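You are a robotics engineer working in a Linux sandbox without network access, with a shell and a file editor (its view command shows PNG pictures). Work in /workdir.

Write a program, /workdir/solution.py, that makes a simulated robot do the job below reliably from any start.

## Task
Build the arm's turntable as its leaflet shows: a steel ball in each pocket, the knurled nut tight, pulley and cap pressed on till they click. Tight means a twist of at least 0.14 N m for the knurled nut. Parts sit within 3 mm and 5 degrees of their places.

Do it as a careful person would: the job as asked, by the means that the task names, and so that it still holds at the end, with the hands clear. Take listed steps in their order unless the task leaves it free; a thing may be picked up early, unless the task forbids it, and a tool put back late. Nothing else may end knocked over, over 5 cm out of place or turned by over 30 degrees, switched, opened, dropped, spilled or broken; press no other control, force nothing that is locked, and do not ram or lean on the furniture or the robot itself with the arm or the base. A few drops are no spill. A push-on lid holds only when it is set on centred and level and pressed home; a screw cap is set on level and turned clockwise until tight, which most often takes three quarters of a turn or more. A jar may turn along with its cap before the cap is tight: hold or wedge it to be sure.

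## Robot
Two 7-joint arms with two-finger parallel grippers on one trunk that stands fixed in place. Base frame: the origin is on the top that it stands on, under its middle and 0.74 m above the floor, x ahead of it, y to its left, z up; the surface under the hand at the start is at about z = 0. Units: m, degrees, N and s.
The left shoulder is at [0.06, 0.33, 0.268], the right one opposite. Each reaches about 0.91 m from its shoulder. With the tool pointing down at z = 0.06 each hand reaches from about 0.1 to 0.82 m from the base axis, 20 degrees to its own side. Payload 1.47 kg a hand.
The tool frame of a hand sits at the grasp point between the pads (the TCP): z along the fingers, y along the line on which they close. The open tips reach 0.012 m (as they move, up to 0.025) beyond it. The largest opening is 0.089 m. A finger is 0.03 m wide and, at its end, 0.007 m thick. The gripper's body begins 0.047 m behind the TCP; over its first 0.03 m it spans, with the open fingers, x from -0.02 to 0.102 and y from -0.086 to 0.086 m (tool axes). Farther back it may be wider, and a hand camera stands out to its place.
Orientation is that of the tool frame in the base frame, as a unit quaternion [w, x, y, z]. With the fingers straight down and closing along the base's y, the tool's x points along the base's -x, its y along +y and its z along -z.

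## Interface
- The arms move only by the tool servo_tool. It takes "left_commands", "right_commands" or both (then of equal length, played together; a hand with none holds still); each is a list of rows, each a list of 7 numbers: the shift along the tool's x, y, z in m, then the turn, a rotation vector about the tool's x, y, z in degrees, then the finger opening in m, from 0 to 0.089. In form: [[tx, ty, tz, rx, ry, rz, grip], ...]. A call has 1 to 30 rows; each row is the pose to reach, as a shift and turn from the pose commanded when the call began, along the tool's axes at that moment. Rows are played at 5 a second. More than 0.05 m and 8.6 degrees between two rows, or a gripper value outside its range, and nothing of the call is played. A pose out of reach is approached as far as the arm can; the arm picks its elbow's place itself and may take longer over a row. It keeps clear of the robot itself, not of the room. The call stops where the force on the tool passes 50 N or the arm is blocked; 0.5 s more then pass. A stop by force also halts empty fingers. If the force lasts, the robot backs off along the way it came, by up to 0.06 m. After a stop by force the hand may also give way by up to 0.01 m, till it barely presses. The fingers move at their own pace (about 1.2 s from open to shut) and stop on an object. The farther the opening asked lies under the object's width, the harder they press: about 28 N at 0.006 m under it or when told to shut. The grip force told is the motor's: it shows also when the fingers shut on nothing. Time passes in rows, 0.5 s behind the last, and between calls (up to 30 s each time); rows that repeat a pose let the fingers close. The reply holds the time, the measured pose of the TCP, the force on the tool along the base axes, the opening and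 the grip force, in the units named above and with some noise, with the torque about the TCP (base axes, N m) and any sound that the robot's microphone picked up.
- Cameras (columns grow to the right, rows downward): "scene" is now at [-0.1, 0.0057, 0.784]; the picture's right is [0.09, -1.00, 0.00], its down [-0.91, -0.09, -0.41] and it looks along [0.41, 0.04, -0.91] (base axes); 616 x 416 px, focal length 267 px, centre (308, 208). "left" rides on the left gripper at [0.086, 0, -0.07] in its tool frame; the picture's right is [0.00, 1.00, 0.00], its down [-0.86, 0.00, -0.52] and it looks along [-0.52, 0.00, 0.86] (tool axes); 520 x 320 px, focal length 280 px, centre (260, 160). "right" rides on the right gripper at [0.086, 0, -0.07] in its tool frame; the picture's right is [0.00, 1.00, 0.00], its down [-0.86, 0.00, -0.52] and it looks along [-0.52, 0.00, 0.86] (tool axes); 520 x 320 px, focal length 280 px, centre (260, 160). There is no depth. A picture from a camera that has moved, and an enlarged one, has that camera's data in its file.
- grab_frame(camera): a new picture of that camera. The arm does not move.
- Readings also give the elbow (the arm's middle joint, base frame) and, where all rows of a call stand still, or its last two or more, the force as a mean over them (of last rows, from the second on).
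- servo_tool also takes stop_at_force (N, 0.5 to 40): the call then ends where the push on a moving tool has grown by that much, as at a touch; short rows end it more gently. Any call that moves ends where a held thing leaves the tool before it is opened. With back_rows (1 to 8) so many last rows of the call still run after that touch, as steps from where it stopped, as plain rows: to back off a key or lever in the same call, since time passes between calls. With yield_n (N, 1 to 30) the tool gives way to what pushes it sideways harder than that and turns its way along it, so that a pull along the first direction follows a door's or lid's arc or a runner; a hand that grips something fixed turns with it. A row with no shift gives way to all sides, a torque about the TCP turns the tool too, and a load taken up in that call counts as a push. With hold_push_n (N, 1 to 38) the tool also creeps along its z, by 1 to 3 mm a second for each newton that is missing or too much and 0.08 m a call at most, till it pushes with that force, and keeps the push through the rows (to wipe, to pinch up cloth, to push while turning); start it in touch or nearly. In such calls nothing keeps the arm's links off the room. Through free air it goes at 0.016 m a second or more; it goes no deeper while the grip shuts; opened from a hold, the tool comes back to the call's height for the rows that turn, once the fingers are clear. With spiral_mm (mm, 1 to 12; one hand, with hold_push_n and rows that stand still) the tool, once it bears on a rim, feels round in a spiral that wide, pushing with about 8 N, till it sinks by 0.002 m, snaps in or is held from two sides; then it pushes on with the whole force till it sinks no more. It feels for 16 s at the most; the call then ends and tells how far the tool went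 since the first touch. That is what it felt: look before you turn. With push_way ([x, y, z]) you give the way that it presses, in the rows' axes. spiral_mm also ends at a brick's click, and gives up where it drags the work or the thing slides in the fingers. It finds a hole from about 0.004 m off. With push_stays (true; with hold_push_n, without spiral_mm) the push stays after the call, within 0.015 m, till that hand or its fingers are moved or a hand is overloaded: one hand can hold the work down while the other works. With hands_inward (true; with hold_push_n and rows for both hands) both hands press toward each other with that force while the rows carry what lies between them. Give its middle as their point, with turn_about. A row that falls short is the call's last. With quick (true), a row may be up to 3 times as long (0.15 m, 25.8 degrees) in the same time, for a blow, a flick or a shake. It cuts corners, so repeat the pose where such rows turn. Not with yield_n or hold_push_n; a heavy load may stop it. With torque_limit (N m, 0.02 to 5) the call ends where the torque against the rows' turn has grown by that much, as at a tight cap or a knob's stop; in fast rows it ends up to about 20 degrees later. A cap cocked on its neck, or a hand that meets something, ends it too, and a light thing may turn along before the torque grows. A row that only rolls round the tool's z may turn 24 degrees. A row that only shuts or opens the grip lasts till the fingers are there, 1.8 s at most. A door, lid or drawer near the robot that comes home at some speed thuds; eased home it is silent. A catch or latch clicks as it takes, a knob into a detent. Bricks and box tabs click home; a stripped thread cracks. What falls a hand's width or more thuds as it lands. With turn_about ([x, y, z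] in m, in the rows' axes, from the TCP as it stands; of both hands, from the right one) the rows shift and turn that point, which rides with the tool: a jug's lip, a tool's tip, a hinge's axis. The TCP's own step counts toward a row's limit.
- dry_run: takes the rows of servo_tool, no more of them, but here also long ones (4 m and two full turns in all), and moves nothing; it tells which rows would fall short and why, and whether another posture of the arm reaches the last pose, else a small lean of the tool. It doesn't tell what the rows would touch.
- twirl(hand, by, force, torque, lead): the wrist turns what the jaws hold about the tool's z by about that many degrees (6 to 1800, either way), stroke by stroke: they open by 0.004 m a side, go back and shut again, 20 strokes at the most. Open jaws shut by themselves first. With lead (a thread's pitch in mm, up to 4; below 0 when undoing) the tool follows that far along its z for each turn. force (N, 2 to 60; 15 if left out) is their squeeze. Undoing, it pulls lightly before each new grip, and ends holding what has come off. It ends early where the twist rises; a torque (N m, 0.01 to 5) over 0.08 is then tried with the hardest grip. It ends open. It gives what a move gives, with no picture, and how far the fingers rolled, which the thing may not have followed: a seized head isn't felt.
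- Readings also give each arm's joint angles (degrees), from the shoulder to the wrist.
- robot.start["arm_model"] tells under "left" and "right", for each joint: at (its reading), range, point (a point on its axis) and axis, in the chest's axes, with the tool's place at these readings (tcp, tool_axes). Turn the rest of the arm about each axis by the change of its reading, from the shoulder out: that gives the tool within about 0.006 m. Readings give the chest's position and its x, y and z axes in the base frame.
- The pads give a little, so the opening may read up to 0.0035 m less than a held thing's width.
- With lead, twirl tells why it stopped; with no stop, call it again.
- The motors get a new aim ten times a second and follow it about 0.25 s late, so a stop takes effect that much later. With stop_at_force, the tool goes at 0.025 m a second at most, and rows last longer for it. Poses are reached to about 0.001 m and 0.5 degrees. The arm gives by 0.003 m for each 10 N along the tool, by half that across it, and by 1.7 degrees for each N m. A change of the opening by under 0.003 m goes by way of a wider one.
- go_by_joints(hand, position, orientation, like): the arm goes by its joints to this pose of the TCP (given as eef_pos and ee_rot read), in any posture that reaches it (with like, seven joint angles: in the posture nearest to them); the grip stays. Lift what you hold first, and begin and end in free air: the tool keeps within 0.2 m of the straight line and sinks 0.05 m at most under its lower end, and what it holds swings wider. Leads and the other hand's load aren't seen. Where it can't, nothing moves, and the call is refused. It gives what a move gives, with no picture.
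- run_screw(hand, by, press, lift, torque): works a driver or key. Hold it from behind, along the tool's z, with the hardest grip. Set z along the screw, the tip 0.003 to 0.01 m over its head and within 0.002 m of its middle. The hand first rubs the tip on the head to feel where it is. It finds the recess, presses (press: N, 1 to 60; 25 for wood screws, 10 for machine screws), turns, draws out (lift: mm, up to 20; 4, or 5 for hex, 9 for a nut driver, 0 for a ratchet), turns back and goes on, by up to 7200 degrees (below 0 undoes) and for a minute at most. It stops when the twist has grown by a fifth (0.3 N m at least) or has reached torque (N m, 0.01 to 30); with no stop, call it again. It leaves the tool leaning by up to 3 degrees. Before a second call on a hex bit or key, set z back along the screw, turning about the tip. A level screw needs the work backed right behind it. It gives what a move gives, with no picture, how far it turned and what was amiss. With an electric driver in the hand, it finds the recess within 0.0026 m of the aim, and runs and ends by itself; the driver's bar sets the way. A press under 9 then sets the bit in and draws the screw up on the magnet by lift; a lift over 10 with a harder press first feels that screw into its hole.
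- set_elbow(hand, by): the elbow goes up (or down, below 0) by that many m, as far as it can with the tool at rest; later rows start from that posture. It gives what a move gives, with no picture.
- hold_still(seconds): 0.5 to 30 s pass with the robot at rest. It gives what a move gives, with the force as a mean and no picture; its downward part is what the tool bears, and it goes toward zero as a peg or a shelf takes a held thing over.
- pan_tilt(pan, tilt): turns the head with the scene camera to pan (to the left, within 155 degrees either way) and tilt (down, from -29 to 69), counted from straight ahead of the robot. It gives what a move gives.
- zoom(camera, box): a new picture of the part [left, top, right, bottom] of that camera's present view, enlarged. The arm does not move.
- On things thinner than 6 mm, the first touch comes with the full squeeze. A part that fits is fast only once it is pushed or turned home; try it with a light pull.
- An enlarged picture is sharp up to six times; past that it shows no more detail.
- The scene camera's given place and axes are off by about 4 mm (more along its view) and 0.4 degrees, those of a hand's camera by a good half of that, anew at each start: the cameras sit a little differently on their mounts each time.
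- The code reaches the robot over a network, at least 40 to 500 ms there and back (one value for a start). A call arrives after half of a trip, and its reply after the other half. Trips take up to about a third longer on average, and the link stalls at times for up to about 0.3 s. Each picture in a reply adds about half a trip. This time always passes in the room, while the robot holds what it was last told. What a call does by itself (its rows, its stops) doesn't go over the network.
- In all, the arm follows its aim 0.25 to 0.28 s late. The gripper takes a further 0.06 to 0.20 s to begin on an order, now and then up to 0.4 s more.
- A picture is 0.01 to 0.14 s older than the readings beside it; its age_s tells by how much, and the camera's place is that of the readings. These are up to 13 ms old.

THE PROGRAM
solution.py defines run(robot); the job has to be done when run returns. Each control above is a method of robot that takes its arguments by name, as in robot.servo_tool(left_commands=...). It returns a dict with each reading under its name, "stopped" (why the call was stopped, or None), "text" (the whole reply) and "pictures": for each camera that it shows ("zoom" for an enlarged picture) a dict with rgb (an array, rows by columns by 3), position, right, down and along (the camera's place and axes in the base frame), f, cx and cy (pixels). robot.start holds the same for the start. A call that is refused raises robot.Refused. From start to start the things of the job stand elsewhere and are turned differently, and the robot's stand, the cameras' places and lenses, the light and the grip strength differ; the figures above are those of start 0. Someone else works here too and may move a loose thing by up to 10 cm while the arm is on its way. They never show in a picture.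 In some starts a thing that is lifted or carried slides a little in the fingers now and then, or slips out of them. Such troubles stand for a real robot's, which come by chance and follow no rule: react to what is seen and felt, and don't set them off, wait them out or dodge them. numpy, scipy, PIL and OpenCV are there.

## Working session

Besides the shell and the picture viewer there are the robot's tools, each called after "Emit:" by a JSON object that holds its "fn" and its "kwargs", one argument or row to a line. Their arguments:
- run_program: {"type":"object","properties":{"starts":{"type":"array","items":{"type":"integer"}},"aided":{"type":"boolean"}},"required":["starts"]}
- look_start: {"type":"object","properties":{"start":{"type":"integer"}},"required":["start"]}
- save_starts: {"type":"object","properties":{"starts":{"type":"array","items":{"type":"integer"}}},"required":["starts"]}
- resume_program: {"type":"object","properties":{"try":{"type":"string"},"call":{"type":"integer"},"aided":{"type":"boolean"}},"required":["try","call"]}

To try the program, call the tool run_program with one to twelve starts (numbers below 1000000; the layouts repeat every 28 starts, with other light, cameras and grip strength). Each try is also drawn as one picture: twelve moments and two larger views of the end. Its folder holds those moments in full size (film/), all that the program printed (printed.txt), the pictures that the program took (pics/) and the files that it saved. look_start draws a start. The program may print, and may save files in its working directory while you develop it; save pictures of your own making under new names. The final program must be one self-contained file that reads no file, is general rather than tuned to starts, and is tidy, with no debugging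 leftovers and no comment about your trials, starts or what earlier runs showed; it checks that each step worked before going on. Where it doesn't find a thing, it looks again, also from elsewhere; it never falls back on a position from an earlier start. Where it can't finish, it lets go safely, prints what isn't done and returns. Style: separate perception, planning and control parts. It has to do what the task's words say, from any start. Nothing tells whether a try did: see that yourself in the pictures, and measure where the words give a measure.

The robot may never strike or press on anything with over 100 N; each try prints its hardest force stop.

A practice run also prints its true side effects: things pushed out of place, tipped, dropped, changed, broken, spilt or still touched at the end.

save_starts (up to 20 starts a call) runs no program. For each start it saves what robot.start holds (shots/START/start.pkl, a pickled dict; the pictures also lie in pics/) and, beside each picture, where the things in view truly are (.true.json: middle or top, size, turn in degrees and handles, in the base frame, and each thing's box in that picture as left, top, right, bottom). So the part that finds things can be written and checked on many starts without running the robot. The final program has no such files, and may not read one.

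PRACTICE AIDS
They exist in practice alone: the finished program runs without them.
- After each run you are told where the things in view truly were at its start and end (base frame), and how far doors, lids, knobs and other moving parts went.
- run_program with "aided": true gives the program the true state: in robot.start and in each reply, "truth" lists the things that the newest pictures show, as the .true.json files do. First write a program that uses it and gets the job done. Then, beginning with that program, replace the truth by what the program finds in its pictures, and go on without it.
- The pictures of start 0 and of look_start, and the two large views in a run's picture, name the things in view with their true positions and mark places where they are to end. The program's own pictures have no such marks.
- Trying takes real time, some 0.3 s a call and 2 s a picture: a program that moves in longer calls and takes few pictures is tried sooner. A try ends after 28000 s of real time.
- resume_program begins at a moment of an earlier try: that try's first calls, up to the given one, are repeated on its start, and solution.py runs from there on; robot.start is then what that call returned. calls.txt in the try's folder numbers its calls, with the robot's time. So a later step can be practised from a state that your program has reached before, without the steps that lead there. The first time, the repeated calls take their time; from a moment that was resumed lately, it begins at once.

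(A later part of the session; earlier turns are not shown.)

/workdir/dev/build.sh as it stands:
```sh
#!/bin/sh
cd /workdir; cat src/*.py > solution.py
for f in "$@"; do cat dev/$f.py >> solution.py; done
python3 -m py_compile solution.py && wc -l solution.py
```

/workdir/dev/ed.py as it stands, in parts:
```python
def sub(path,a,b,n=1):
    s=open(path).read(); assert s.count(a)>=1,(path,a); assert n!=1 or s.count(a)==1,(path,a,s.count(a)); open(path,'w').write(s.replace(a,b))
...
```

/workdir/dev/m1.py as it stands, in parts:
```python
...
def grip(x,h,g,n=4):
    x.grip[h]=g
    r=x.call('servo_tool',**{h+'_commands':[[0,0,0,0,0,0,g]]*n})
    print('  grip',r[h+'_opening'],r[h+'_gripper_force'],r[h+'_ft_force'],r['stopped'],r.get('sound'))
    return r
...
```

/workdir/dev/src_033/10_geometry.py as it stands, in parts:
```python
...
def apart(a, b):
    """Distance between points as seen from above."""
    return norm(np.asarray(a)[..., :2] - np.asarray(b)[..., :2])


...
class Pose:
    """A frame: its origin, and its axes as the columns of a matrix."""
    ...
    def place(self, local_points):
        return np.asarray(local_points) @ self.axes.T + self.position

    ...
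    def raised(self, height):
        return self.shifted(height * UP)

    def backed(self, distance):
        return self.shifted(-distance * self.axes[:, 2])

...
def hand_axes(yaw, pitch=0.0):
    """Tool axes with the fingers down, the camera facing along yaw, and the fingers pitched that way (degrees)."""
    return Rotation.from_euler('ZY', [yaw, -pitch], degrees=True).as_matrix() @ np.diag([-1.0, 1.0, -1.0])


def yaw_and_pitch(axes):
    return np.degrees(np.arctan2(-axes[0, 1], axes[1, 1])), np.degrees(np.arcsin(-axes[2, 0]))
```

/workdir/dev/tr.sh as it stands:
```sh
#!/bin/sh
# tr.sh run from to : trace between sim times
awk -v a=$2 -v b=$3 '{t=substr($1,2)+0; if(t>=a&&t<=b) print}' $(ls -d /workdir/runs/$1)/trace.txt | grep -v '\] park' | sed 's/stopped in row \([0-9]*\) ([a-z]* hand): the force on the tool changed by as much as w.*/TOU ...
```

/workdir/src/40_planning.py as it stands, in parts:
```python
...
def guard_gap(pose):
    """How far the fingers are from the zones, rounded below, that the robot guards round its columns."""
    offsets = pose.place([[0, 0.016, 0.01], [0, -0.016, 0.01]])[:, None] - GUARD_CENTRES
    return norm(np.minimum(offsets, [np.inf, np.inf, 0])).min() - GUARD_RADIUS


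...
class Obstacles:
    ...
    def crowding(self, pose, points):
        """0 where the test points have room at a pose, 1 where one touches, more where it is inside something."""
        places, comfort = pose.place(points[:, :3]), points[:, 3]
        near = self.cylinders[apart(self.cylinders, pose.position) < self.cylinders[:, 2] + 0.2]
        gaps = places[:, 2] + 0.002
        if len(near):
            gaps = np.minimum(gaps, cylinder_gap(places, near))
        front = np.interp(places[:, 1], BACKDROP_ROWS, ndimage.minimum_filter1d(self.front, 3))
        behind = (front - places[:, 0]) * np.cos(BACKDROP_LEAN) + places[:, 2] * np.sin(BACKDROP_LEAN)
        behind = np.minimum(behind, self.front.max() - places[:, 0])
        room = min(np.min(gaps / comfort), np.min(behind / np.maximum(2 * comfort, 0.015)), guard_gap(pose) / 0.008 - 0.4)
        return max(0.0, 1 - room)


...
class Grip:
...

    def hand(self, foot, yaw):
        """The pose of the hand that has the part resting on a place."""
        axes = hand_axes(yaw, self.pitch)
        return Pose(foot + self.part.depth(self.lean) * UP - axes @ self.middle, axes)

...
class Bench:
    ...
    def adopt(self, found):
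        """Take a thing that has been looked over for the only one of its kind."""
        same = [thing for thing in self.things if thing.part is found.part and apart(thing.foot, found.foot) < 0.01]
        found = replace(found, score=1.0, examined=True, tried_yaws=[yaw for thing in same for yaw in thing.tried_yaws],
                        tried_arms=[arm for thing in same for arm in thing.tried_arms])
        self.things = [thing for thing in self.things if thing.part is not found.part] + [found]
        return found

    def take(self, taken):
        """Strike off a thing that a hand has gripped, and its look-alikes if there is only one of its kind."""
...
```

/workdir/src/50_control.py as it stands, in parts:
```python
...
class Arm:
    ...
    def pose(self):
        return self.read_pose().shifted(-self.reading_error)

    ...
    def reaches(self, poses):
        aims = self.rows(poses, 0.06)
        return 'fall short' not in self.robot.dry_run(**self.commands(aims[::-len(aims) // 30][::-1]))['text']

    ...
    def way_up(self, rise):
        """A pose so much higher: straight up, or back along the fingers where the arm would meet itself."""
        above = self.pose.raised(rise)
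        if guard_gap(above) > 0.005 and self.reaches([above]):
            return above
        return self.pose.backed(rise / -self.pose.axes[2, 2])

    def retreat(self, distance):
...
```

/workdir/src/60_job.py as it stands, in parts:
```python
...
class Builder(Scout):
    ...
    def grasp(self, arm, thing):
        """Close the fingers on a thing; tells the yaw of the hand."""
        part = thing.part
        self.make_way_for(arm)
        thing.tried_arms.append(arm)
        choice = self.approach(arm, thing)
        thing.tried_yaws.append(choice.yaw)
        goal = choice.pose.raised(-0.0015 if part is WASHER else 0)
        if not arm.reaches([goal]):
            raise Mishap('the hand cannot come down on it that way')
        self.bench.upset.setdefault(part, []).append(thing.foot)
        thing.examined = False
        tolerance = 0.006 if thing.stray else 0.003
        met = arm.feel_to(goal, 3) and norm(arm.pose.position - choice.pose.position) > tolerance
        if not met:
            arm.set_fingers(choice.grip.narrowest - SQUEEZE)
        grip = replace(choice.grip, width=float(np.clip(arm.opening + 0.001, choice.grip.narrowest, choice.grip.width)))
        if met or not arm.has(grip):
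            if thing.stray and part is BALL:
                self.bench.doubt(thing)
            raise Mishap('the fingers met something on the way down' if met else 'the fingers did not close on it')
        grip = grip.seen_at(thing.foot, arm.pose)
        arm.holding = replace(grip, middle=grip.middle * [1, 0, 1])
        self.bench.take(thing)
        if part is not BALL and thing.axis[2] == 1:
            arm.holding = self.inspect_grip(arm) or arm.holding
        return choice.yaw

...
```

```bash
cd /workdir/dev; cat ed.py; cat > e7.py <<'EOF'
from ed import *
sub(C, '''        """A pose so much higher: straight up, or back along the fingers where the arm would meet itself."""
        above = self.pose.raised(rise)
        if guard_gap(above) > 0.005 and self.reaches([above]):
            return above
        return self.pose.backed(rise / -self.pose.axes[2, 2])
''', '''        """A pose so much higher: straight up or, where the robot would meet itself, drawn back or more upright."""
        above, behind = self.pose.raised(rise), self.pose.backed(rise / -self.pose.axes[2, 2])
        yaw, pitch = yaw_and_pitch(above.axes)
        ways = (above, behind, Pose(above.position, hand_axes(yaw, pitch / 2)))
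        return next((way for way in ways if guard_gap(way) > 0.005 and self.reaches([way])), behind)
''')
sub(N, '''        room = min(np.min(gaps / comfort), np.min(behind / np.maximum(2 * comfort, 0.015)), guard_gap(pose) / 0.008 - 0.4)
        return max(0.0, 1 - room)
''', '''        room = np.minimum(gaps / comfort, behind / np.maximum(2 * comfort, 0.015)).min()
        return max(0.0, 1 - room, 1.4 - guard_gap(pose) / 0.008)
''')
sub(N, '''        """Take a thing that has been looked over for the only one of its kind."""
''', '''        """Take a thing that has been looked over for the only one of its kind, and strike off what it was taken for."""
''')
sub(N, '''        self.things = [thing for thing in self.things if thing.part is not found.part] + [found]
        return found
''', '''        self.things = [thing for thing in self.things if thing.part is not found.part
                       and (thing.score > 0.85 or apart(thing.foot, found.middle) > found.part.radius)] + [found]
        return found
''')
sub(J, '''        grip = replace(choice.grip, width=float(np.clip(arm.opening + 0.001, choice.grip.narrowest, choice.grip.width)))
''', '''        grip = choice.grip.narrowed_to(arm.opening + 0.001)
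''')
sub(N, '''    def hand(self, foot, yaw):
        """The pose of the hand that has the part resting on a place."""
''', '''    def narrowed_to(self, width):
        return replace(self, width=float(np.clip(width, self.narrowest, self.width)))

    def hand(self, foot, yaw):
        """The pose of the hand that has the part resting on a place."""
''')
EOF
python3 e7.py; cd ..; awk 'length>120{print FILENAME": "FNR}' src/*.py; dev/build.sh; python3 dev/unused.py; cat src/00_head.py src/10_geometry.py
```

```text
def sub(path,a,b,n=1):
    s=open(path).read(); assert s.count(a)>=1,(path,a); assert n!=1 or s.count(a)==1,(path,a,s.count(a)); open(path,'w').write(s.replace(a,b))
def between(path,a,b,new):
    s=open(path).read(); i=s.index(a); j=s.index(b,i) if b else len(s); open(path,'w').write(s[:i]+new+s[j:])
H,G,P,V,N,C,J=['/workdir/src/'+f for f in ('00_head.py','10_geometry.py','20_parts.py','30_perception.py','40_planning.py','50_control.py','60_job.py')]
2140 solution.py
def run
def __matmul__
"""Build the turntable of the leaflet: cage, ten balls, platter, pulley, bearing, spacer, washer, nut, cap.

Sections: geometry, the parts, perception, planning, control, the job. Lengths are in metres.
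"""
from contextlib import suppress
from copy import copy
from dataclasses import dataclass, field, replace
from functools import lru_cache, partial
from heapq import heappop, heappush
from itertools import product

import cv2
import numpy as np
from scipy import ndimage
from scipy.optimize import least_squares
from scipy.spatial.transform import Rotation


# ---------------------------------------------------------------- geometry

UP = np.array([0.0, 0.0, 1.0])


def rotation(axis, angle):
    """Rotation matrices about unit axes (..., 3) by angles (...) in radians."""
    axis, angle = np.asarray(axis, float), np.asarray(angle, float)
    x, y, z = np.moveaxis(axis, -1, 0)
    o = np.zeros_like(x)
    k = np.stack([np.stack([o, -z, y], -1), np.stack([z, o, -x], -1), np.stack([-y, x, o], -1)], -2)
    return np.eye(3) + np.sin(angle)[..., None, None] * k + (1 - np.cos(angle))[..., None, None] * (k @ k)


def from_rotvec(vector):
    return Rotation.from_rotvec(vector).as_matrix()


def to_rotvec(matrix):
    return Rotation.from_matrix(matrix).as_rotvec()


def norm(v):
    return np.linalg.norm(v, axis=-1)


def unit(v):
    v = np.asarray(v, float)
    return v / np.maximum(norm(v), 1e-12)[..., None]


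def dot(a, b):
    return np.sum(a * b, -1)


def turned(matrix, v):
    return np.sum(matrix * np.asarray(v)[..., None, :], -1)


def angle_about(axis, a, b):
    """The turn about an axis that brings direction a round to direction b."""
    return np.arctan2(dot(axis, np.cross(a, b)), dot(a, b) - dot(axis, a) * dot(axis, b))


def apart(a, b):
    """Distance between points as seen from above."""
    return norm(np.asarray(a)[..., :2] - np.asarray(b)[..., :2])


def at_height(point, z):
    return np.array([point[0], point[1], z])


def circle(radius, z, angles):
    return np.stack(np.broadcast_arrays(radius * np.cos(angles), radius * np.sin(angles), z), -1)


def round_angles(count):
    return np.arange(count) * 2 * np.pi / count


def ramp(value, start, end):
    """0 at start, 1 at end, level beyond both."""
    return np.clip((value - start) / (end - start), 0, 1)


def tilt_of(axis):
    return float(np.degrees(np.arccos(np.clip(axis[2], -1, 1))))


def tilting_to(axis):
    """The shortest turn that brings the upright to an axis."""
    return rotation(unit(np.cross(UP, axis) + [1e-9, 0, 0]), np.radians(tilt_of(axis)))


@dataclass(frozen=True, eq=False)
class Pose:
    """A frame: its origin, and its axes as the columns of a matrix."""
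    position: np.ndarray
    axes: np.ndarray = field(default_factory=lambda: np.eye(3))

    def __matmul__(self, inner):
        return Pose(self.place(inner.position), self.axes @ inner.axes)

    def inverse(self):
        return Pose(-self.position @ self.axes, self.axes.T)

    def place(self, local_points):
        return np.asarray(local_points) @ self.axes.T + self.position

    def local(self, points):
        return (np.asarray(points) - self.position) @ self.axes

    def shifted(self, shift):
        return Pose(self.position + shift, self.axes)

    def raised(self, height):
        return self.shifted(height * UP)

    def backed(self, distance):
        return self.shifted(-distance * self.axes[:, 2])

    def toward(self, other, share):
        turn = to_rotvec(self.axes.T @ other.axes)
        return Pose(self.position + share * (other.position - self.position), self.axes @ from_rotvec(share * turn))

    def turn_to(self, other):
        return np.degrees(norm(to_rotvec(self.axes.T @ other.axes)))


def hand_axes(yaw, pitch=0.0):
    """Tool axes with the fingers down, the camera facing along yaw, and the fingers pitched that way (degrees)."""
    return Rotation.from_euler('ZY', [yaw, -pitch], degrees=True).as_matrix() @ np.diag([-1.0, 1.0, -1.0])


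def yaw_and_pitch(axes):
    return np.degrees(np.arctan2(-axes[0, 1], axes[1, 1])), np.degrees(np.arcsin(-axes[2, 0]))
```

```bash
cd /workdir; cat dev/trace.py | head -120; ls runs | tail -20
```

```text
# ======== dev tracer (not part of the final program)
import pickle as _pk, time as _time, traceback as _tb, builtins as _bi, zlib as _zl
_LOG=open('trace.txt','w',buffering=1); _PICS=[]; _FITS=[]; _S=dict(t=0,n=0,truth=[],calls=0)
_NAMES={'base':'turntable base','bearing':'sealed bearing','spacer':'nylon spacer','washer':'brass washer','pulley':'toothed pulley'}
def _r(a,k=1000,n=1): return np.round(np.asarray(a,float)*k,n).tolist()
def _w(*a): _bi.print(f"[{_S['t']:.0f}s c{_S['calls']}]",*a,file=_LOG)
def print(*a): _w('PRINT',*a); _bi.print(f"[{_S['t']:.0f}]",*a)
def _truth(part,foot):
    T=[t for t in _S['truth'] if t['name']==_NAMES.get(part.name,part.name)]
    if not T: return ''
    t=min(T,key=lambda t:apart(t['centre'],foot))
    return f"err{_r(foot-at_height(t['centre'],t['foot_top_z'][0]))} z{t['foot_top_z'][0]} tilt{t['tilt']}"
class _Robot:
    def __init__(s,r): s._r=r; s.start=r.start; s.Refused=r.Refused
    def __getattr__(s,name):
        def f(**kw):
            _S['calls']+=1
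            try: r=getattr(s._r,name)(**kw)
            except s.Refused as e: _w('REFUSED',name,e,kw if name=='go_by_joints' else '',_S.get('q')); raise
            _S['t']=r.get('t',_S['t'])
            if r.get('pictures') and name in('zoom','grab_frame'):
                p=dict(list(r['pictures'].values())[0]); p['shape']=p['rgb'].shape; p['rgb']=cv2.imencode('.png',np.ascontiguousarray(p['rgb'],np.uint8))[1].tobytes()
                _S['truth']=r.get('truth',[]); _PICS.append(dict(cam=kw['camera'],pic=p,truth=_S['truth'],t=_S['t'])); _w('  pic',len(_PICS)-1,kw)
            elif name=='dry_run':
                if 'fall short' in r['text']: _w('  dry',r['text'][:260].replace('\n',' '))
            else:
                h=kw.get('hand') or ('left' if 'left_commands' in kw else 'right'); rows=kw.get(h+'_commands',[])
                w,x,y,z=r[h+'_ee_rot']; yp=yaw_and_pitch(Rotation.from_quat([x,y,z,w]).as_matrix())
                _S['q']={k:r[k+'_joint angles'] for k in('left','right')}
                known=('t:','left_','right_','chest','head','left joints allow','right joints allow')
                extra=' '.join(l for l in r['text'].split('\n') if not l.startswith(known))
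                _w(' ',name[:5],h[0],len(rows),{k:v for k,v in kw.items() if not k.endswith('commands') and k not in('position','orientation','like','hand','push_way')} or '',_r(r[h+'_eef_pos']),_r(yp,1,0),'F',r[h+'_ft_force'],'o',_r(r[h+'_opening']),r[h+'_gripper_force'],extra[:300])
            return r
        return f
_fit=fit
def fit(view,part,pose,reach):
    p,s=_fit(view,part,pose,reach)
    if _S.get('quiet'): return p,s
    _w('  fit',part.name,'at',_r(p.position),'shift',_r(pose.local(p.position))[:2],'support',round(s,2),_truth(part,p.position))
    _FITS.append(dict(pic=len(_PICS)-1,part=part.name,pose=(p.position,p.axes),guess=pose.position,reach=reach,view=(view.pose.position,view.pose.axes),support=s,wood=_S.get('wood'),clear=np.packbits(view.clear>0.5)))
    return p,s
def _quiet(name,show):
    g=globals()[name]
    def f(*a):
        _S['quiet']=1
        try: r=g(*a)
        finally: _S['quiet']=0
        show(r,*a); return r
    globals()[name]=f
def _mark(views,**k):
    for p,v in zip(_PICS[-len(views):],views): p.update(view=(v.pose.position,v.pose.axes),wood=_S.get('wood'),clear=np.packbits(v.clear>0.5),**k)
_quiet('fit_at_any_distance',lambda r,v,P,p:(_w('  fit*',_r(r[0].position),round(r[1],2)),_mark([v])))
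_quiet('height_on_spindle',lambda r,V,P,c:_w('  on spindle',r,_truth(P,c)))
_quiet('detect_at_any_height',lambda r,V,c,P:_w('  stray',[(_r(t.foot,n=0),round(t.score,2)) for t in r if P is not BALL or t.foot[2]>0.019][:4],_truth(P,r[0].foot if r else c)))
_quiet('tray_studs',lambda r,v,c,h:r and _w('  studs',[(t.part.name[5],*_r(t.foot[:2],n=0)) for t in r]))
_rec=Bench.recognise
def _rc(s,V,P,place,half):
    _mark(V); r=_rec(s,V,P,place,half); T=[t for p in _PICS[-len(V):] for t in p['truth'] if t['name']==_NAMES.get(P.name,P.name)]
    _PICS[-1]['rec']=dict(n=len(V),part=P.name,place=place,half=half,turntable=s.turntable,mounted=[q.name for q in s.mounted],found=r and (r.foot,r.axis,r.score))
    _w('  RECOGNISE',P.name,len(V),'pics to',len(_PICS)-1,half,r and (_r(r.middle,n=0),'tilt',round(tilt_of(r.axis)),'score',round(r.score,2),'stray' if r.stray else ''),'TRUE',T and (_r(T[0]['centre'],n=0),T[0]['tilt'])); return r
Bench.recognise=_rc
_look=Arm.look
def _lk(s,*a):
    v=_look(s,*a); _mark([v]); _PICS[-1]['wood']=s.wood; return v
Arm.look=_lk
_cm=colour_maps
def colour_maps(rgb,wood): _S['wood']=wood; return _cm(rgb,wood)
_detect=detect
def detect(view,centre,half,parts,**k):
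    F=_detect(view,centre,half,parts,**k); _w('  detect',[(t.part.name.split()[-1],*_r(t.foot[:2],n=0),round(t.score,2)) for t in F])
    _PICS[-1].update(view=(view.pose.position,view.pose.axes),wood=_S.get('wood'),centre=centre,half=half,clear=np.packbits(view.clear>0.5)); return F
_cal=calibrate
def calibrate(v,f):
    e,foot,m=_cal(v,f); _w('  calibrate',_r(e.position),_r(np.degrees(to_rotvec(e.axes)),1,2),_r(foot),round(m,2),_truth(BASE,foot)); return e,foot,m
_tri=triangulate
def triangulate(p,s,g):
    f=_tri(p,s,g); _w('  triangulate',_r(f),_truth(p,f)); return f
def _wrap(cls,name,after=None):
    g=getattr(cls,name)
    def f(s,*a,**k):
        if not after: _w(name,*[getattr(x,'side',None) or getattr(getattr(x,'part',x),'name','') for x in a])
        r=g(s,*a,**k)
        if after: _w('  '+name,after(s,r,*a))
        return r
    setattr(cls,name,f)
for _n in 'calibrate survey look_round look_for_stray look_over grasp set_down fit_ball bring_over_spindle clear_hands put_right seat_part check_balls'.split():
    if hasattr(Builder,_n): _wrap(Builder,_n)
_wrap(Builder,'plan_grasp',lambda s,c,arm,t:(arm.side,_r(t.foot),c and (int(c.yaw),round(float(c.grip.pitch)),round(tilt_of(c.grip.lean)),_r(c.grip.middle),round(float(c.cost),2),round(float(c.crowding),2))))
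_wrap(Builder,'inspect_grip',lambda s,g,arm:(g and _r(g.middle),'was',_r(arm.holding.middle)))
_wrap(Builder,'count_balls',lambda s,g,v:(round(float(np.degrees(s.bench.pockets[0])),1),''.join(('?' if not k else 'o' if f else '.') for f,k in zip(s.bench.filled,g))))
_run=run
def run(robot):
    t0=_time.time()
    try: _run(_Robot(robot))
    except Exception: _w(_tb.format_exc()); _bi.print(_tb.format_exc()[-700:])
    finally: import resource; _w('real',_time.time()-t0,'cpu',_time.process_time(),'MB',resource.getrusage(0).ru_maxrss/1e3); _pk.dump(dict(pics=_PICS,fits=_FITS),open('log.pkl','wb'))
032_start181
032_start201
033_start14
033_start15
033_start16
033_start17
033_start18
033_start19
033_start20
034_start15
034_start16
034_start20
035_start16
036_start16
038_start15
038_start16
038_start20
039_start15
040_start20
040_start45
```

```bash
cd /workdir; dev/build.sh trace
```

```text
2238 solution.py
```

Emit:
{"fn": "run_program", "kwargs": {
  "starts": [43,44,48,42,46,47,28,30],
  "aided": true
}}

```text
start 43: the program ran to its end; ended at 829 s after 427 calls; force stops 0; side effects: none; picture: runs/041_start43/film.png
truly, at the start (base frame, m): turntable base middle [0.323, -0.02, 0.046], turned -90.0 degrees; ball cage middle [0.327, 0.228, 0.009], turned 155.0 degrees; steel ball middle [0.1, -0.131, 0.01], turned 156.0 degrees; steel ball middle [0.191, -0.255, 0.01], turned 11.0 degrees; steel ball middle [0.173, 0.071, 0.01], turned -12.0 degrees; steel ball middle [0.51, -0.114, 0.01], turned -77.0 degrees; steel ball middle [0.154, -0.006, 0.01], turned -10.0 degrees; steel ball middle [0.415, -0.284, 0.01], turned -102.0 degrees; steel ball middle [0.424, -0.145, 0.01], turned 105.0 degrees; steel ball middle [0.424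, -0.375, 0.01], turned 140.0 degrees; steel ball middle [0.351, 0.087, 0.01], turned -17.0 degrees; platter middle [0.528, 0.215, 0.014], turned 128.0 degrees; sealed bearing middle [0.184, -0.088, 0.005], turned -172.0 degrees; nylon spacer middle [0.452, -0.032, 0.007], turned -36.0 degrees; brass washer middle [0.361, -0.209, 0.007], turned -106.0 degrees; toothed pulley middle [0.464, 0.045, 0.007], turned -105.0 degrees
truly, at the end (base frame, m): turntable base middle [0.323, -0.02, 0.046], turned -90.0 degrees; ball cage middle [0.323, -0.02, 0.025], turned -177.0 degrees; steel ball middle [0.368, -0.05, 0.025], turned 7.0 degrees; steel ball middle [0.309, -0.07, 0.025], turned 43.0 degrees; steel ball middle [0.342, -0.068, 0.025], turned -169.0 degrees; steel ball middle [0.304, 0.028, 0.025], turned -166.0 degrees; steel ball middle [0.364, 0.014, 0.025], turned -20.0 degrees; platter middle [0.323, -0.02, 0.049], turned 154.0 degrees; sealed bearing middle [0.323, -0.02, 0.062], turned -155.0 degrees; nylon spacer middle [0.323, -0.02, 0.074], turned -21.0 degrees; brass washer middle [0.323, -0.02, 0.082], turned -30.0 degrees; toothed pulley middle [0.323, -0.02, 0.05], turned -75.0 degrees; knurled nut middle [0.323, -0.02, 0.096], turned -131.0 degrees; encoder cap middle [0.323, -0.02, 0.106], turned 66.0 degrees; terminal block middle [0.32, 0.42, 0.011], turned -90.0 degrees; terminal block middle [0.392, 0.42, 0.011], turned -90.0 degrees
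[824] The turntable is built.

start 44: the program ran to its end; ended at 929 s after 468 calls; force stops 0; side effects: none; picture: runs/041_start44/film.png
truly, at the start (base frame, m): turntable base middle [0.323, -0.02, 0.046], turned -90.0 degrees; ball cage middle [0.285, 0.205, 0.009], turned 2.0 degrees; steel ball middle [0.303, -0.328, 0.01], turned -115.0 degrees; steel ball middle [0.129, -0.101, 0.01], turned 88.0 degrees; steel ball middle [0.465, -0.056, 0.01], turned -139.0 degrees; steel ball middle [0.306, 0.09, 0.01], turned 92.0 degrees; steel ball middle [0.419, -0.26, 0.01], turned -29.0 degrees; steel ball middle [0.198, -0.004, 0.01], turned -118.0 degrees; steel ball middle [0.259, -0.101, 0.01], turned -149.0 degrees; steel ball middle [0.173, -0.139, 0.01], turned -84.0 degrees; steel ball middle [0.273, -0.382, 0.01], turned 138.0 degrees; platter middle [0.514, 0.216, 0.014], turned -77.0 degrees; sealed bearing middle [0.216, 0.063, 0.005], turned 82.0 degrees; nylon spacer middle [0.199, -0.058, 0.007], turned 171.0 degrees; brass washer middle [0.304, -0.191, 0.009], turned -62.0 degrees; toothed pulley middle [0.446, 0.015, 0.007], turned 164.0 degrees
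truly, at the end (base frame, m): turntable base middle [0.323, -0.02, 0.046], turned -90.0 degrees; ball cage middle [0.323, -0.02, 0.025], turned -58.0 degrees; steel ball middle [0.32, -0.072, 0.025], turned -26.0 degrees; steel ball middle [0.296, 0.025, 0.025], turned -78.0 degrees; steel ball middle [0.373, -0.007, 0.025], turned 76.0 degrees; steel ball middle [0.356, 0.02, 0.025], turned 91.0 degrees; steel ball middle [0.351, -0.064, 0.025], turned -164.0 degrees; steel ball middle [0.289, -0.059, 0.025], turned -151.0 degrees; platter middle [0.323, -0.02, 0.049], turned -33.0 degrees; sealed bearing middle [0.323, -0.02, 0.062], turned 50.0 degrees; nylon spacer middle [0.323, -0.02, 0.074], turned 144.0 degrees; brass washer middle [0.324, -0.02, 0.082], turned -76.0 degrees; toothed pulley middle [0.323, -0.02, 0.05], turned 148.0 degrees; knurled nut middle [0.323, -0.02, 0.096], turned 40.0 degrees; encoder cap middle [0.323, -0.02, 0.106], turned -98.0 degrees; terminal block middle [0.32, 0.42, 0.011], turned -90.0 degrees
[555] washer: the fingers did not close on it
[924] The turntable is built.

start 48: the program ran to its end; ended at 868 s after 449 calls; force stops 0; side effects: none; picture: runs/041_start48/film.png
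truly, at the start (base frame, m): turntable base middle [0.323, 0.03, 0.046], turned -90.0 degrees; ball cage middle [0.261, 0.219, 0.009], turned -65.0 degrees; steel ball middle [0.271, -0.283, 0.01], turned 12.0 degrees; steel ball middle [0.342, -0.071, 0.01], turned 98.0 degrees; steel ball middle [0.197, -0.017, 0.01], turned -175.0 degrees; steel ball middle [0.452, -0.098, 0.01], turned 71.0 degrees; steel ball middle [0.245, -0.238, 0.01], turned 176.0 degrees; steel ball middle [0.151, 0.049, 0.01], turned -174.0 degrees; steel ball middle [0.475, -0.189, 0.01], turned -124.0 degrees; steel ball middle [0.123, -0.196, 0.01], turned 24.0 degrees; steel ball middle [0.511, -0.251, 0.01], turned -64.0 degrees; steel ball middle [0.397, -0.241, 0.01], turned 105.0 degrees; platter middle [0.524, 0.262, 0.014], turned -80.0 degrees; sealed bearing middle [0.441, 0.025, 0.005], turned 136.0 degrees; nylon spacer middle [0.494, -0.096, 0.007], turned 142.0 degrees; brass washer middle [0.346, -0.18, 0.009], turned -81.0 degrees
truly, at the end (base frame, m): turntable base middle [0.323, 0.03, 0.046], turned -90.0 degrees; ball cage middle [0.323, 0.03, 0.025], turned -64.0 degrees; steel ball middle [0.345, -0.018, 0.025], turned 99.0 degrees; steel ball middle [0.278, 0.055, 0.025], turned 179.0 degrees; steel ball middle [0.315, -0.022, 0.025], turned 10.0 degrees; platter middle [0.323, 0.03, 0.049], turned -138.0 degrees; sealed bearing middle [0.323, 0.03, 0.062], turned 89.0 degrees; nylon spacer middle [0.323, 0.03, 0.074], turned -162.0 degrees; brass washer middle [0.323, 0.03, 0.082], turned -107.0 degrees; toothed pulley middle [0.323, 0.03, 0.05], turned -68.0 degrees; knurled nut middle [0.323, 0.03, 0.096], turned -70.0 degrees; encoder cap middle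 [0.323, 0.03, 0.106], turned 35.0 degrees; terminal block middle [0.32, 0.47, 0.011], turned -90.0 degrees; red fuse middle [0.308, 0.405, 0.019], turned -90.0 degrees; terminal block middle [0.248, 0.47, 0.011], turned -90.0 degrees; blue fuse middle [0.366, 0.405, 0.019], turned -90.0 degrees
[393] platter: its outline does not show where it should
[575] washer: the fingers did not close on it
[863] The turntable is built.

start 42: the program ran to its end; ended at 925 s after 498 calls; force stops 0; side effects: none; picture: runs/041_start42/film.png
truly, at the start (base frame, m): turntable base middle [0.303, -0.016, 0.046], turned 51.0 degrees; ball cage middle [0.249, 0.202, 0.009], turned -3.0 degrees; steel ball middle [0.491, -0.148, 0.01], turned 58.0 degrees; steel ball middle [0.421, -0.384, 0.01], turned -178.0 degrees; steel ball middle [0.363, -0.363, 0.01], turned 60.0 degrees; steel ball middle [0.47, 0.139, 0.01], turned 70.0 degrees; platter middle [0.47, 0.249, 0.014], turned 170.0 degrees; sealed bearing middle [0.211, -0.317, 0.005], turned -14.0 degrees; nylon spacer middle [0.446, -0.144, 0.007], turned -120.0 degrees; brass washer middle [0.34, -0.176, 0.008], turned -77.0 degrees; toothed pulley middle [0.482, 0.042, 0.007], turned -88.0 degrees; knurled nut middle [0.458, -0.058, 0.011], turned -148.0 degrees; encoder cap middle [0.465, -0.211, 0.007], turned -3.0 degrees; turntable leaflet middle [0.636, -0.078, 0.133], turned -91.0 degrees; thumb nut middle [0.448, 0.355, 0.007], turned -90.0 degrees; blue fuse middle [0.366, 0.355, 0.019], turned -90.0 degrees
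truly, at the end (base frame, m): turntable base middle [0.303, -0.016, 0.046], turned 51.0 degrees; ball cage middle [0.303, -0.016, 0.025], turned 4.0 degrees; steel ball middle [0.292, -0.066, 0.025], turned 26.0 degrees; steel ball middle [0.322, -0.065, 0.025], turned -57.0 degrees; platter middle [0.303, -0.016, 0.049], turned 81.0 degrees; sealed bearing middle [0.303, -0.016, 0.062], turned -11.0 degrees; nylon spacer middle [0.303, -0.016, 0.074], turned -32.0 degrees; brass washer middle [0.303, -0.016, 0.082], turned -34.0 degrees; toothed pulley middle [0.303, -0.016, 0.05], turned -88.0 degrees; knurled nut middle [0.303, -0.016, 0.096], turned -18.0 degrees; encoder cap middle [0.303, -0.016, 0.106], turned 68.0 degrees; terminal block middle [0.32, 0.42, 0.011], turned -90.0 degrees; terminal block middle [0.392, 0.42, 0.011], turned -90.0 degrees; red fuse middle [0.308, 0.355, 0.019], turned -90.0 degrees; blue fuse middle [0.366, 0.355, 0.019], turned -90.0 degrees; terminal block middle [0.464, 0.42, 0.011], turned -90.0 degrees
[525] spacer: the right arm was stopped in row 8 (right hand): the held thing left the tool; the commanded pose is now the measured one
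[549] spacer: its outline does not show where it should
[564] spacer: it was not where it had been seen
[866] encoder cap: the right arm was stopped in row 12 (right hand): the held thing left the tool; the commanded pose is now the measured one
[920] The turntable is built.

start 46: the program ran to its end; ended at 891 s after 413 calls; force stops 0; side effects: none; picture: runs/041_start46/film.png
truly, at the start (base frame, m): turntable base middle [0.269, -0.013, 0.046], turned 45.0 degrees; ball cage middle [0.234, 0.193, 0.009], turned -116.0 degrees; steel ball middle [0.056, -0.123, 0.01], turned 177.0 degrees; steel ball middle [0.377, -0.176, 0.014], turned 80.0 degrees; steel ball middle [0.446, -0.234, 0.01], turned -22.0 degrees; steel ball middle [0.361, -0.391, 0.01], turned -110.0 degrees; steel ball middle [0.421, -0.28, 0.01], turned 114.0 degrees; steel ball middle [0.114, -0.113, 0.01], turned 95.0 degrees; steel ball middle [0.177, -0.295, 0.01], turned 8.0 degrees; steel ball middle [0.402, 0.008, 0.01], turned -107.0 degrees; steel ball middle [0.258, -0.125, 0.01], turned 166.0 degrees; steel ball middle [0.407, 0.178, 0.01], turned -167.0 degrees; platter middle [0.591, 0.203, 0.014], turned -104.0 degrees; sealed bearing middle [0.434, -0.114, 0.005], turned 71.0 degrees; nylon spacer middle [0.494, -0.083, 0.007], turned -35.0 degrees; brass washer middle [0.294, -0.224, 0.009], turned -67.0 degrees
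truly, at the end (base frame, m): turntable base middle [0.269, -0.013, 0.046], turned 45.0 degrees; ball cage middle [0.269, -0.013, 0.025], turned -101.0 degrees; steel ball middle [0.218, -0.019, 0.025], turned 140.0 degrees; steel ball middle [0.232, -0.049, 0.025], turned 54.0 degrees; steel ball middle [0.291, -0.061, 0.025], turned 84.0 degrees; steel ball middle [0.321, -0.006, 0.025], turned -106.0 degrees; steel ball middle [0.259, -0.065, 0.025], turned -178.0 degrees; steel ball middle [0.246, 0.034, 0.025], turned 148.0 degrees; platter middle [0.269, -0.013, 0.049], turned -118.0 degrees; sealed bearing middle [0.269, -0.012, 0.062], turned 117.0 degrees; nylon spacer middle [0.269, -0.012, 0.074], turned -20.0 degrees; brass washer middle [0.269, -0.013, 0.082], turned -37.0 degrees; toothed pulley middle [0.269, -0.013, 0.05], turned -131.0 degrees; knurled nut middle [0.269, -0.013, 0.096], turned 95.0 degrees; encoder cap middle [0.269, -0.012, 0.107], turned 31.0 degrees; terminal block middle [0.32, 0.42, 0.011], turned -90.0 degrees
[884] The turntable is built.

start 47: the program ran to its end; ended at 869 s after 442 calls; force stops 0; side effects: none; picture: runs/041_start47/film.png
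truly, at the start (base frame, m): turntable base middle [0.361, -0.013, 0.046], turned 1.0 degrees; ball cage middle [0.262, 0.196, 0.009], turned -32.0 degrees; steel ball middle [0.441, -0.346, 0.01], turned 46.0 degrees; steel ball middle [0.457, -0.14, 0.01], turned -121.0 degrees; steel ball middle [0.095, -0.142, 0.01], turned -21.0 degrees; steel ball middle [0.213, -0.098, 0.01], turned -167.0 degrees; steel ball middle [0.127, 0.025, 0.01], turned -120.0 degrees; steel ball middle [0.391, -0.342, 0.01], turned 81.0 degrees; steel ball middle [0.503, -0.213, 0.01], turned -30.0 degrees; steel ball middle [0.273, -0.208, 0.014], turned 0.0 degrees; steel ball middle [0.126, -0.223, 0.01], turned 30.0 degrees; steel ball middle [0.171, -0.053, 0.01], turned 156.0 degrees; platter middle [0.602, 0.198, 0.014], turned 104.0 degrees; sealed bearing middle [0.477, -0.033, 0.005], turned -31.0 degrees; nylon spacer middle [0.166, -0.22, 0.007], turned -17.0 degrees; brass washer middle [0.332, -0.202, 0.01], turned -61.0 degrees
truly, at the end (base frame, m): turntable base middle [0.361, -0.013, 0.046], turned 0.0 degrees; ball cage middle [0.361, -0.013, 0.025], turned -80.0 degrees; steel ball middle [0.413, -0.019, 0.025], turned -106.0 degrees; steel ball middle [0.371, -0.064, 0.025], turned 163.0 degrees; steel ball middle [0.351, 0.039, 0.025], turned -167.0 degrees; steel ball middle [0.338, -0.061, 0.025], turned 11.0 degrees; platter middle [0.361, -0.013, 0.049], turned 44.0 degrees; sealed bearing middle [0.361, -0.013, 0.062], turned -47.0 degrees; nylon spacer middle [0.361, -0.014, 0.074], turned 58.0 degrees; toothed pulley middle [0.361, -0.013, 0.05], turned -109.0 degrees; knurled nut middle [0.361, -0.013, 0.096], turned -13.0 degrees; encoder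 cap middle [0.361, -0.013, 0.106], turned 47.0 degrees; terminal block middle [0.32, 0.42, 0.011], turned -90.0 degrees; terminal block middle [0.392, 0.42, 0.011], turned -90.0 degrees; red fuse middle [0.308, 0.355, 0.019], turned -90.0 degrees; yellow fuse middle [0.25, 0.355, 0.019], turned -90.0 degrees
[577] washer: its outline does not show where it should
[864] The turntable is built.

start 28: the program ran to its end; ended at 832 s after 416 calls; force stops 0; side effects: none; picture: runs/041_start28/film.png
truly, at the start (base frame, m): turntable base middle [0.225, 0.032, 0.046], turned 8.0 degrees; ball cage middle [0.209, 0.224, 0.009], turned 92.0 degrees; steel ball middle [0.114, -0.077, 0.01], turned 4.0 degrees; steel ball middle [0.425, -0.056, 0.01], turned -133.0 degrees; steel ball middle [0.341, -0.138, 0.014], turned -142.0 degrees; steel ball middle [0.413, -0.125, 0.01], turned -86.0 degrees; steel ball middle [0.337, -0.299, 0.01], turned 12.0 degrees; steel ball middle [0.334, -0.037, 0.01], turned -146.0 degrees; steel ball middle [0.404, -0.175, 0.01], turned -92.0 degrees; steel ball middle [0.045, -0.152, 0.01], turned -25.0 degrees; platter middle [0.378, 0.309, 0.014], turned 180.0 degrees; sealed bearing middle [0.439, -0.005, 0.005], turned -61.0 degrees; nylon spacer middle [0.387, -0.289, 0.007], turned 64.0 degrees; brass washer middle [0.289, -0.147, 0.01], turned -109.0 degrees; toothed pulley middle [0.344, 0.167, 0.007], turned -101.0 degrees; knurled nut middle [0.411, -0.235, 0.011], turned -46.0 degrees
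truly, at the end (base frame, m): turntable base middle [0.225, 0.032, 0.046], turned 8.0 degrees; ball cage middle [0.225, 0.032, 0.025], turned 63.0 degrees; steel ball middle [0.187, 0.069, 0.025], turned -132.0 degrees; steel ball middle [0.248, 0.079, 0.025], turned -80.0 degrees; steel ball middle [0.234, -0.019, 0.025], turned -160.0 degrees; steel ball middle [0.27, 0.056, 0.025], turned -59.0 degrees; platter middle [0.225, 0.032, 0.049], turned -149.0 degrees; sealed bearing middle [0.225, 0.032, 0.062], turned -105.0 degrees; nylon spacer middle [0.225, 0.032, 0.074], turned 98.0 degrees; brass washer middle [0.225, 0.032, 0.082], turned -30.0 degrees; toothed pulley middle [0.225, 0.032, 0.05], turned -131.0 degrees; knurled nut middle [0.225, 0.032, 0.096], turned -176.0 degrees; encoder cap middle [0.225, 0.032, 0.106], turned -133.0 degrees; terminal block middle [0.27, 0.47, 0.011], turned -90.0 degrees; terminal block middle [0.342, 0.47, 0.011], turned -90.0 degrees; blue fuse middle [0.316, 0.405, 0.019], turned -90.0 degrees
[827] The turntable is built.

start 30: the program ran to its end; ended at 951 s after 439 calls; force stops 0; side effects: none; picture: runs/041_start30/film.png
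truly, at the start (base frame, m): turntable base middle [0.323, -0.02, 0.046], turned -90.0 degrees; ball cage middle [0.215, 0.196, 0.009], turned 155.0 degrees; steel ball middle [0.339, 0.112, 0.01], turned 130.0 degrees; steel ball middle [0.325, -0.175, 0.014], turned 103.0 degrees; steel ball middle [0.266, -0.2, 0.014], turned -179.0 degrees; steel ball middle [0.432, -0.178, 0.01], turned -68.0 degrees; steel ball middle [0.145, -0.05, 0.01], turned 78.0 degrees; steel ball middle [0.219, 0.028, 0.01], turned 108.0 degrees; steel ball middle [0.187, -0.256, 0.01], turned 12.0 degrees; steel ball middle [0.404, -0.342, 0.01], turned 11.0 degrees; steel ball middle [0.451, -0.321, 0.01], turned -137.0 degrees; steel ball middle [0.404, 0.164, 0.01], turned 164.0 degrees; platter middle [0.569, 0.227, 0.014], turned -4.0 degrees; sealed bearing middle [0.483, -0.08, 0.005], turned -144.0 degrees; nylon spacer middle [0.087, -0.119, 0.007], turned 28.0 degrees; brass washer middle [0.379, -0.193, 0.006], turned -93.0 degrees
truly, at the end (base frame, m): turntable base middle [0.323, -0.02, 0.046], turned -90.0 degrees; ball cage middle [0.323, -0.02, 0.025], turned 155.0 degrees; steel ball middle [0.358, 0.018, 0.025], turned 130.0 degrees; steel ball middle [0.273, -0.03, 0.025], turned -167.0 degrees; steel ball middle [0.349, -0.065, 0.025], turned -8.0 degrees; steel ball middle [0.316, -0.072, 0.025], turned 40.0 degrees; steel ball middle [0.289, -0.058, 0.025], turned -136.0 degrees; platter middle [0.323, -0.02, 0.049], turned -33.0 degrees; sealed bearing middle [0.323, -0.02, 0.062], turned -166.0 degrees; nylon spacer middle [0.323, -0.02, 0.074], turned 8.0 degrees; brass washer middle [0.323, -0.02, 0.082], turned -123.0 degrees; toothed pulley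 middle [0.323, -0.02, 0.05], turned -120.0 degrees; knurled nut middle [0.323, -0.02, 0.096], turned 63.0 degrees; encoder cap middle [0.323, -0.02, 0.106], turned 108.0 degrees; terminal block middle [0.32, 0.42, 0.011], turned -90.0 degrees; terminal block middle [0.392, 0.42, 0.011], turned -90.0 degrees
[551] bearing: its outline does not show where it should
[943] The turntable is built.
```

```bash
cd /workdir; dev/tr.sh 041_start47 555 680 190 | grep -vE 'go_by|studs| pic |plan_grasp' | head -70
```

```text
[560s c321]   servo r 25  [359.3,-9.8,136.9] [-60,30] F [-0.3,-0.5,0.4] o 18.8 28.1 
[560s c322]   fit platter at [360.9,-11.1,35] shift [-0.4,0.8] support 1.16 err[-1.1,1.9,0] z0.035 tilt0
[561s c323]   servo r 2  [359.2,-8.9,136.6] [-60,30] F [0,0.1,-0.2] o 18.8 28.1 
[561s c324]   fit spacer at [362.1,-12.7,106.2] shift [-0.1,0.1] support 0.6 err[0.1,1.3,0.2] z0.106 tilt0
[561s c324]   inspect_grip ([7.4,0.1,24.3],'was',[7.3,0,24.3])
[561s c324] seat_part right 
[567s c325]   servo r 21 {'stop_at_force': 4} [358.2,-8.2,97.5] [-60,30] F [0,-0.8,0.9] o 18.8 27.4 TOUCH row 21
[568s c326]   servo r 1  [358.4,-7.1,97.6] [-60,30] F [0.5,-0.2,-0.1] o 26.1 0.1 
[570s c327]   servo r 4  [359.2,-7,156.7] [-60,30] F [-0.3,0.2,0.6] o 26.1 0.1 
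[570s c328]   fit spacer at [361.1,-12.2,67] shift [0,-0.6] support 0.85 err[0.1,0.8,0] z0.067 tilt0
[570s c328] grasp right washer
[573s c330]   servo r 1  [334.7,-200.5,139.2] [-105,-0] F [0.6,-0.8,-0.1] o 32 0.1 
[573s c331]   detect [('washer',331,-204,0.99)]
[573s c331]   fit washer at [331.6,-202.7,4] shift [0,0] support 0.4 err[-0.4,-0.7,2] z0.002 tilt18
[577s c333]   servo r 4  [330.9,-204.2,68.4] [-60,-0] F [-0.2,-0.3,0.1] o 32 0.1 
[577s c334]   fit washer at [333.7,-204.1,4] shift [2.1,-1.4] support 0.39 err[1.7,-2.1,2] z0.002 tilt18
[577s c334] PRINT washer: its outline does not show where it should
[577s c334] clear_hands
[578s c335]   servo r 1  [330.8,-204.2,68.4] [-60,-0] F [-0.2,-0.2,-0.5] o 38.3 0.1 
[580s c337]   servo r 3  [331.4,-204.2,117.9] [-60,0] F [-0.4,-1,0.2] o 38.3 0 
[580s c337] look_round  
[581s c339]   servo r 2  [332.5,-202.9,131.8] [-60,-0] F [-0.3,-0.1,0.1] o 38.3 0.1 
[583s c341]   detect [('nut',335,-304,0.99),('washer',333,-202,1)]
[583s c341] survey
[586s c343]   detect []
[586s c344]   detect []
[586s c345]   detect [('cap',312,360,0.68)]
[586s c346]   detect [('nut',333,-305,1),('washer',336,-204,0.98)]
[586s c347]   detect [('cap',498,-102,0.99)]
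[586s c348]   detect [('cap',312,360,0.81)]
[586s c348] look_round  
[591s c350]   detect [('nut',335,-303,0.99),('washer',333,-201,1)]
[591s c350] grasp left washer
[601s c354]   servo l 1  [332.7,-200.7,139.1] [120,-0] F [0.9,-0.4,0.1] o 31.6 0.1 
[601s c355]   detect [('washer',331,-198,1)]
[601s c355]   fit washer at [331.2,-200.3,4] shift [-0.4,-0.8] support 0.59 err[-0.8,1.7,2] z0.002 tilt18
[603s c356]   servo l 3  [329.6,-202.6,66.7] [120,0] F [0,0.7,0.1] o 31.6 0.2 
[603s c357]   fit washer at [331.2,-199.8,4] shift [-0.1,0.5] support 0.56 err[-0.8,2.2,2] z0.002 tilt18
[603s c357]   triangulate [331.7,-200.9,5.9] err[-0.3,1.1,3.9] z0.002 tilt18
[608s c359]   servo l 20 {'stop_at_force': 3} [330.6,-202.1,29.7] [120,-0] F [-0.4,0.4,-0.1] o 31.6 0 
[610s c360]   servo l 1  [333.3,-200.9,29.9] [120,0] F [1.6,3,0.8] o 26.1 28 
[610s c361]   fit washer at [333.9,-199.7,5.8] shift [0.2,-0.1] support 0.37 err[-0.1,2.3,3.8] z0.002 tilt18
[610s c361]   inspect_grip (None,'was',[0.5,0,22.1])
[612s c363]   servo l 8 {'stop_at_force': 12} [334.3,-199.5,60.5] [120,0] F [1.1,0,-0.4] o 26.1 27.3 
[612s c363] set_down left
[619s c366]   servo l 24  [273.6,112.9,60.8] [105,0] F [0.4,0.2,-0.2] o 26.1 27.2 
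[624s c367]   servo l 20 {'stop_at_force': 3} [274.9,112.3,25.5] [105,0] F [0.2,0.3,0.5] o 26.1 28 TOUCH row 20
[625s c368]   servo l 1  [275.9,112.2,25.1] [105,0] F [0.2,0,-0.6] o 32.9 0.1 
[627s c369]   servo l 4  [275.9,113.9,76.1] [105,0] F [0.4,0.2,-0.7] o 32.9 0.1 
[627s c369] grasp left washer
[629s c371]   servo l 3  [275.8,114.7,135.6] [105,0] F [-1,0,0.1] o 32.9 0 
[631s c373]   servo l 1  [274.8,113.7,135.7] [105,0] F [-0.3,0.4,-0.8] o 32.9 0.1 
[631s c374]   detect [('washer',276,112,1)]
[631s c374]   fit washer at [275,112.8,0] shift [-1,0.4] support 0.62 err[0,1.8,0] z0 tilt0
[633s c375]   servo l 3  [277.2,109.9,64.3] [105,0] F [0.8,-0.2,-0.3] o 32.9 0.1 
[633s c376]   fit washer at [275.1,112.7,0] shift [0.1,-0.2] support 1.06 err[0.1,1.7,0] z0 tilt0
[638s c378]   servo l 21 {'stop_at_force': 3} [274,111.9,24.8] [105,0] F [-0.1,0.3,0.4] o 32.9 0 TOUCH row 21
[640s c379]   servo l 1  [274.1,111.9,25.2] [105,0] F [0.1,-1.1,-0.2] o 25.9 27.3 
[640s c380]   fit washer at [274.5,112.5,-0] shift [0.2,-0] support 0.9 err[0.5,1.5,-0] z0 tilt0
[640s c380]   inspect_grip ([0.4,0,23.3],'was',[0.7,-0,23.3])
[643s c382]   servo l 9 {'stop_at_force': 12} [275.6,111.8,62] [105,0] F [0.6,-0.2,-0.2] o 25.9 27.4 
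[643s c382] bring_over_spindle left
[647s c384]   servo l 14  [360.9,-12.4,131.2] [120,-0] F [-0.7,-0.4,-0.9] o 25.9 27.1 
[647s c385]   fit platter at [361.6,-11.9,35] shift [0.5,-0.3] support 1.81 err[-0.4,1.1,0] z0.035 tilt0
[648s c386]   servo l 2  [360.9,-12.2,131.1] [120,-0] F [-0.8,0,-0.2] o 25.9 27 
[648s c387]   fit washer at [361.2,-11.8,105.8] shift [0,0] support 1.17 err[0.2,1.2,-0.2] z0.106 tilt0
[648s c387]   inspect_grip ([0.4,0,23.3],'was',[0.4,0,23.3])
[648s c387] seat_part left 
[652s c388]   servo l 15 {'stop_at_force': 4} [361,-11.9,105.4] [120,-0] F [0.5,-0.5,-0.5] o 25.9 27.4 TOUCH row 15
[652s c389]   fit washer at [361.2,-11.2,80.2] shift [-0.1,0.5] support 0.72 err[0.2,1.8,0.2] z0.08 tilt0
```

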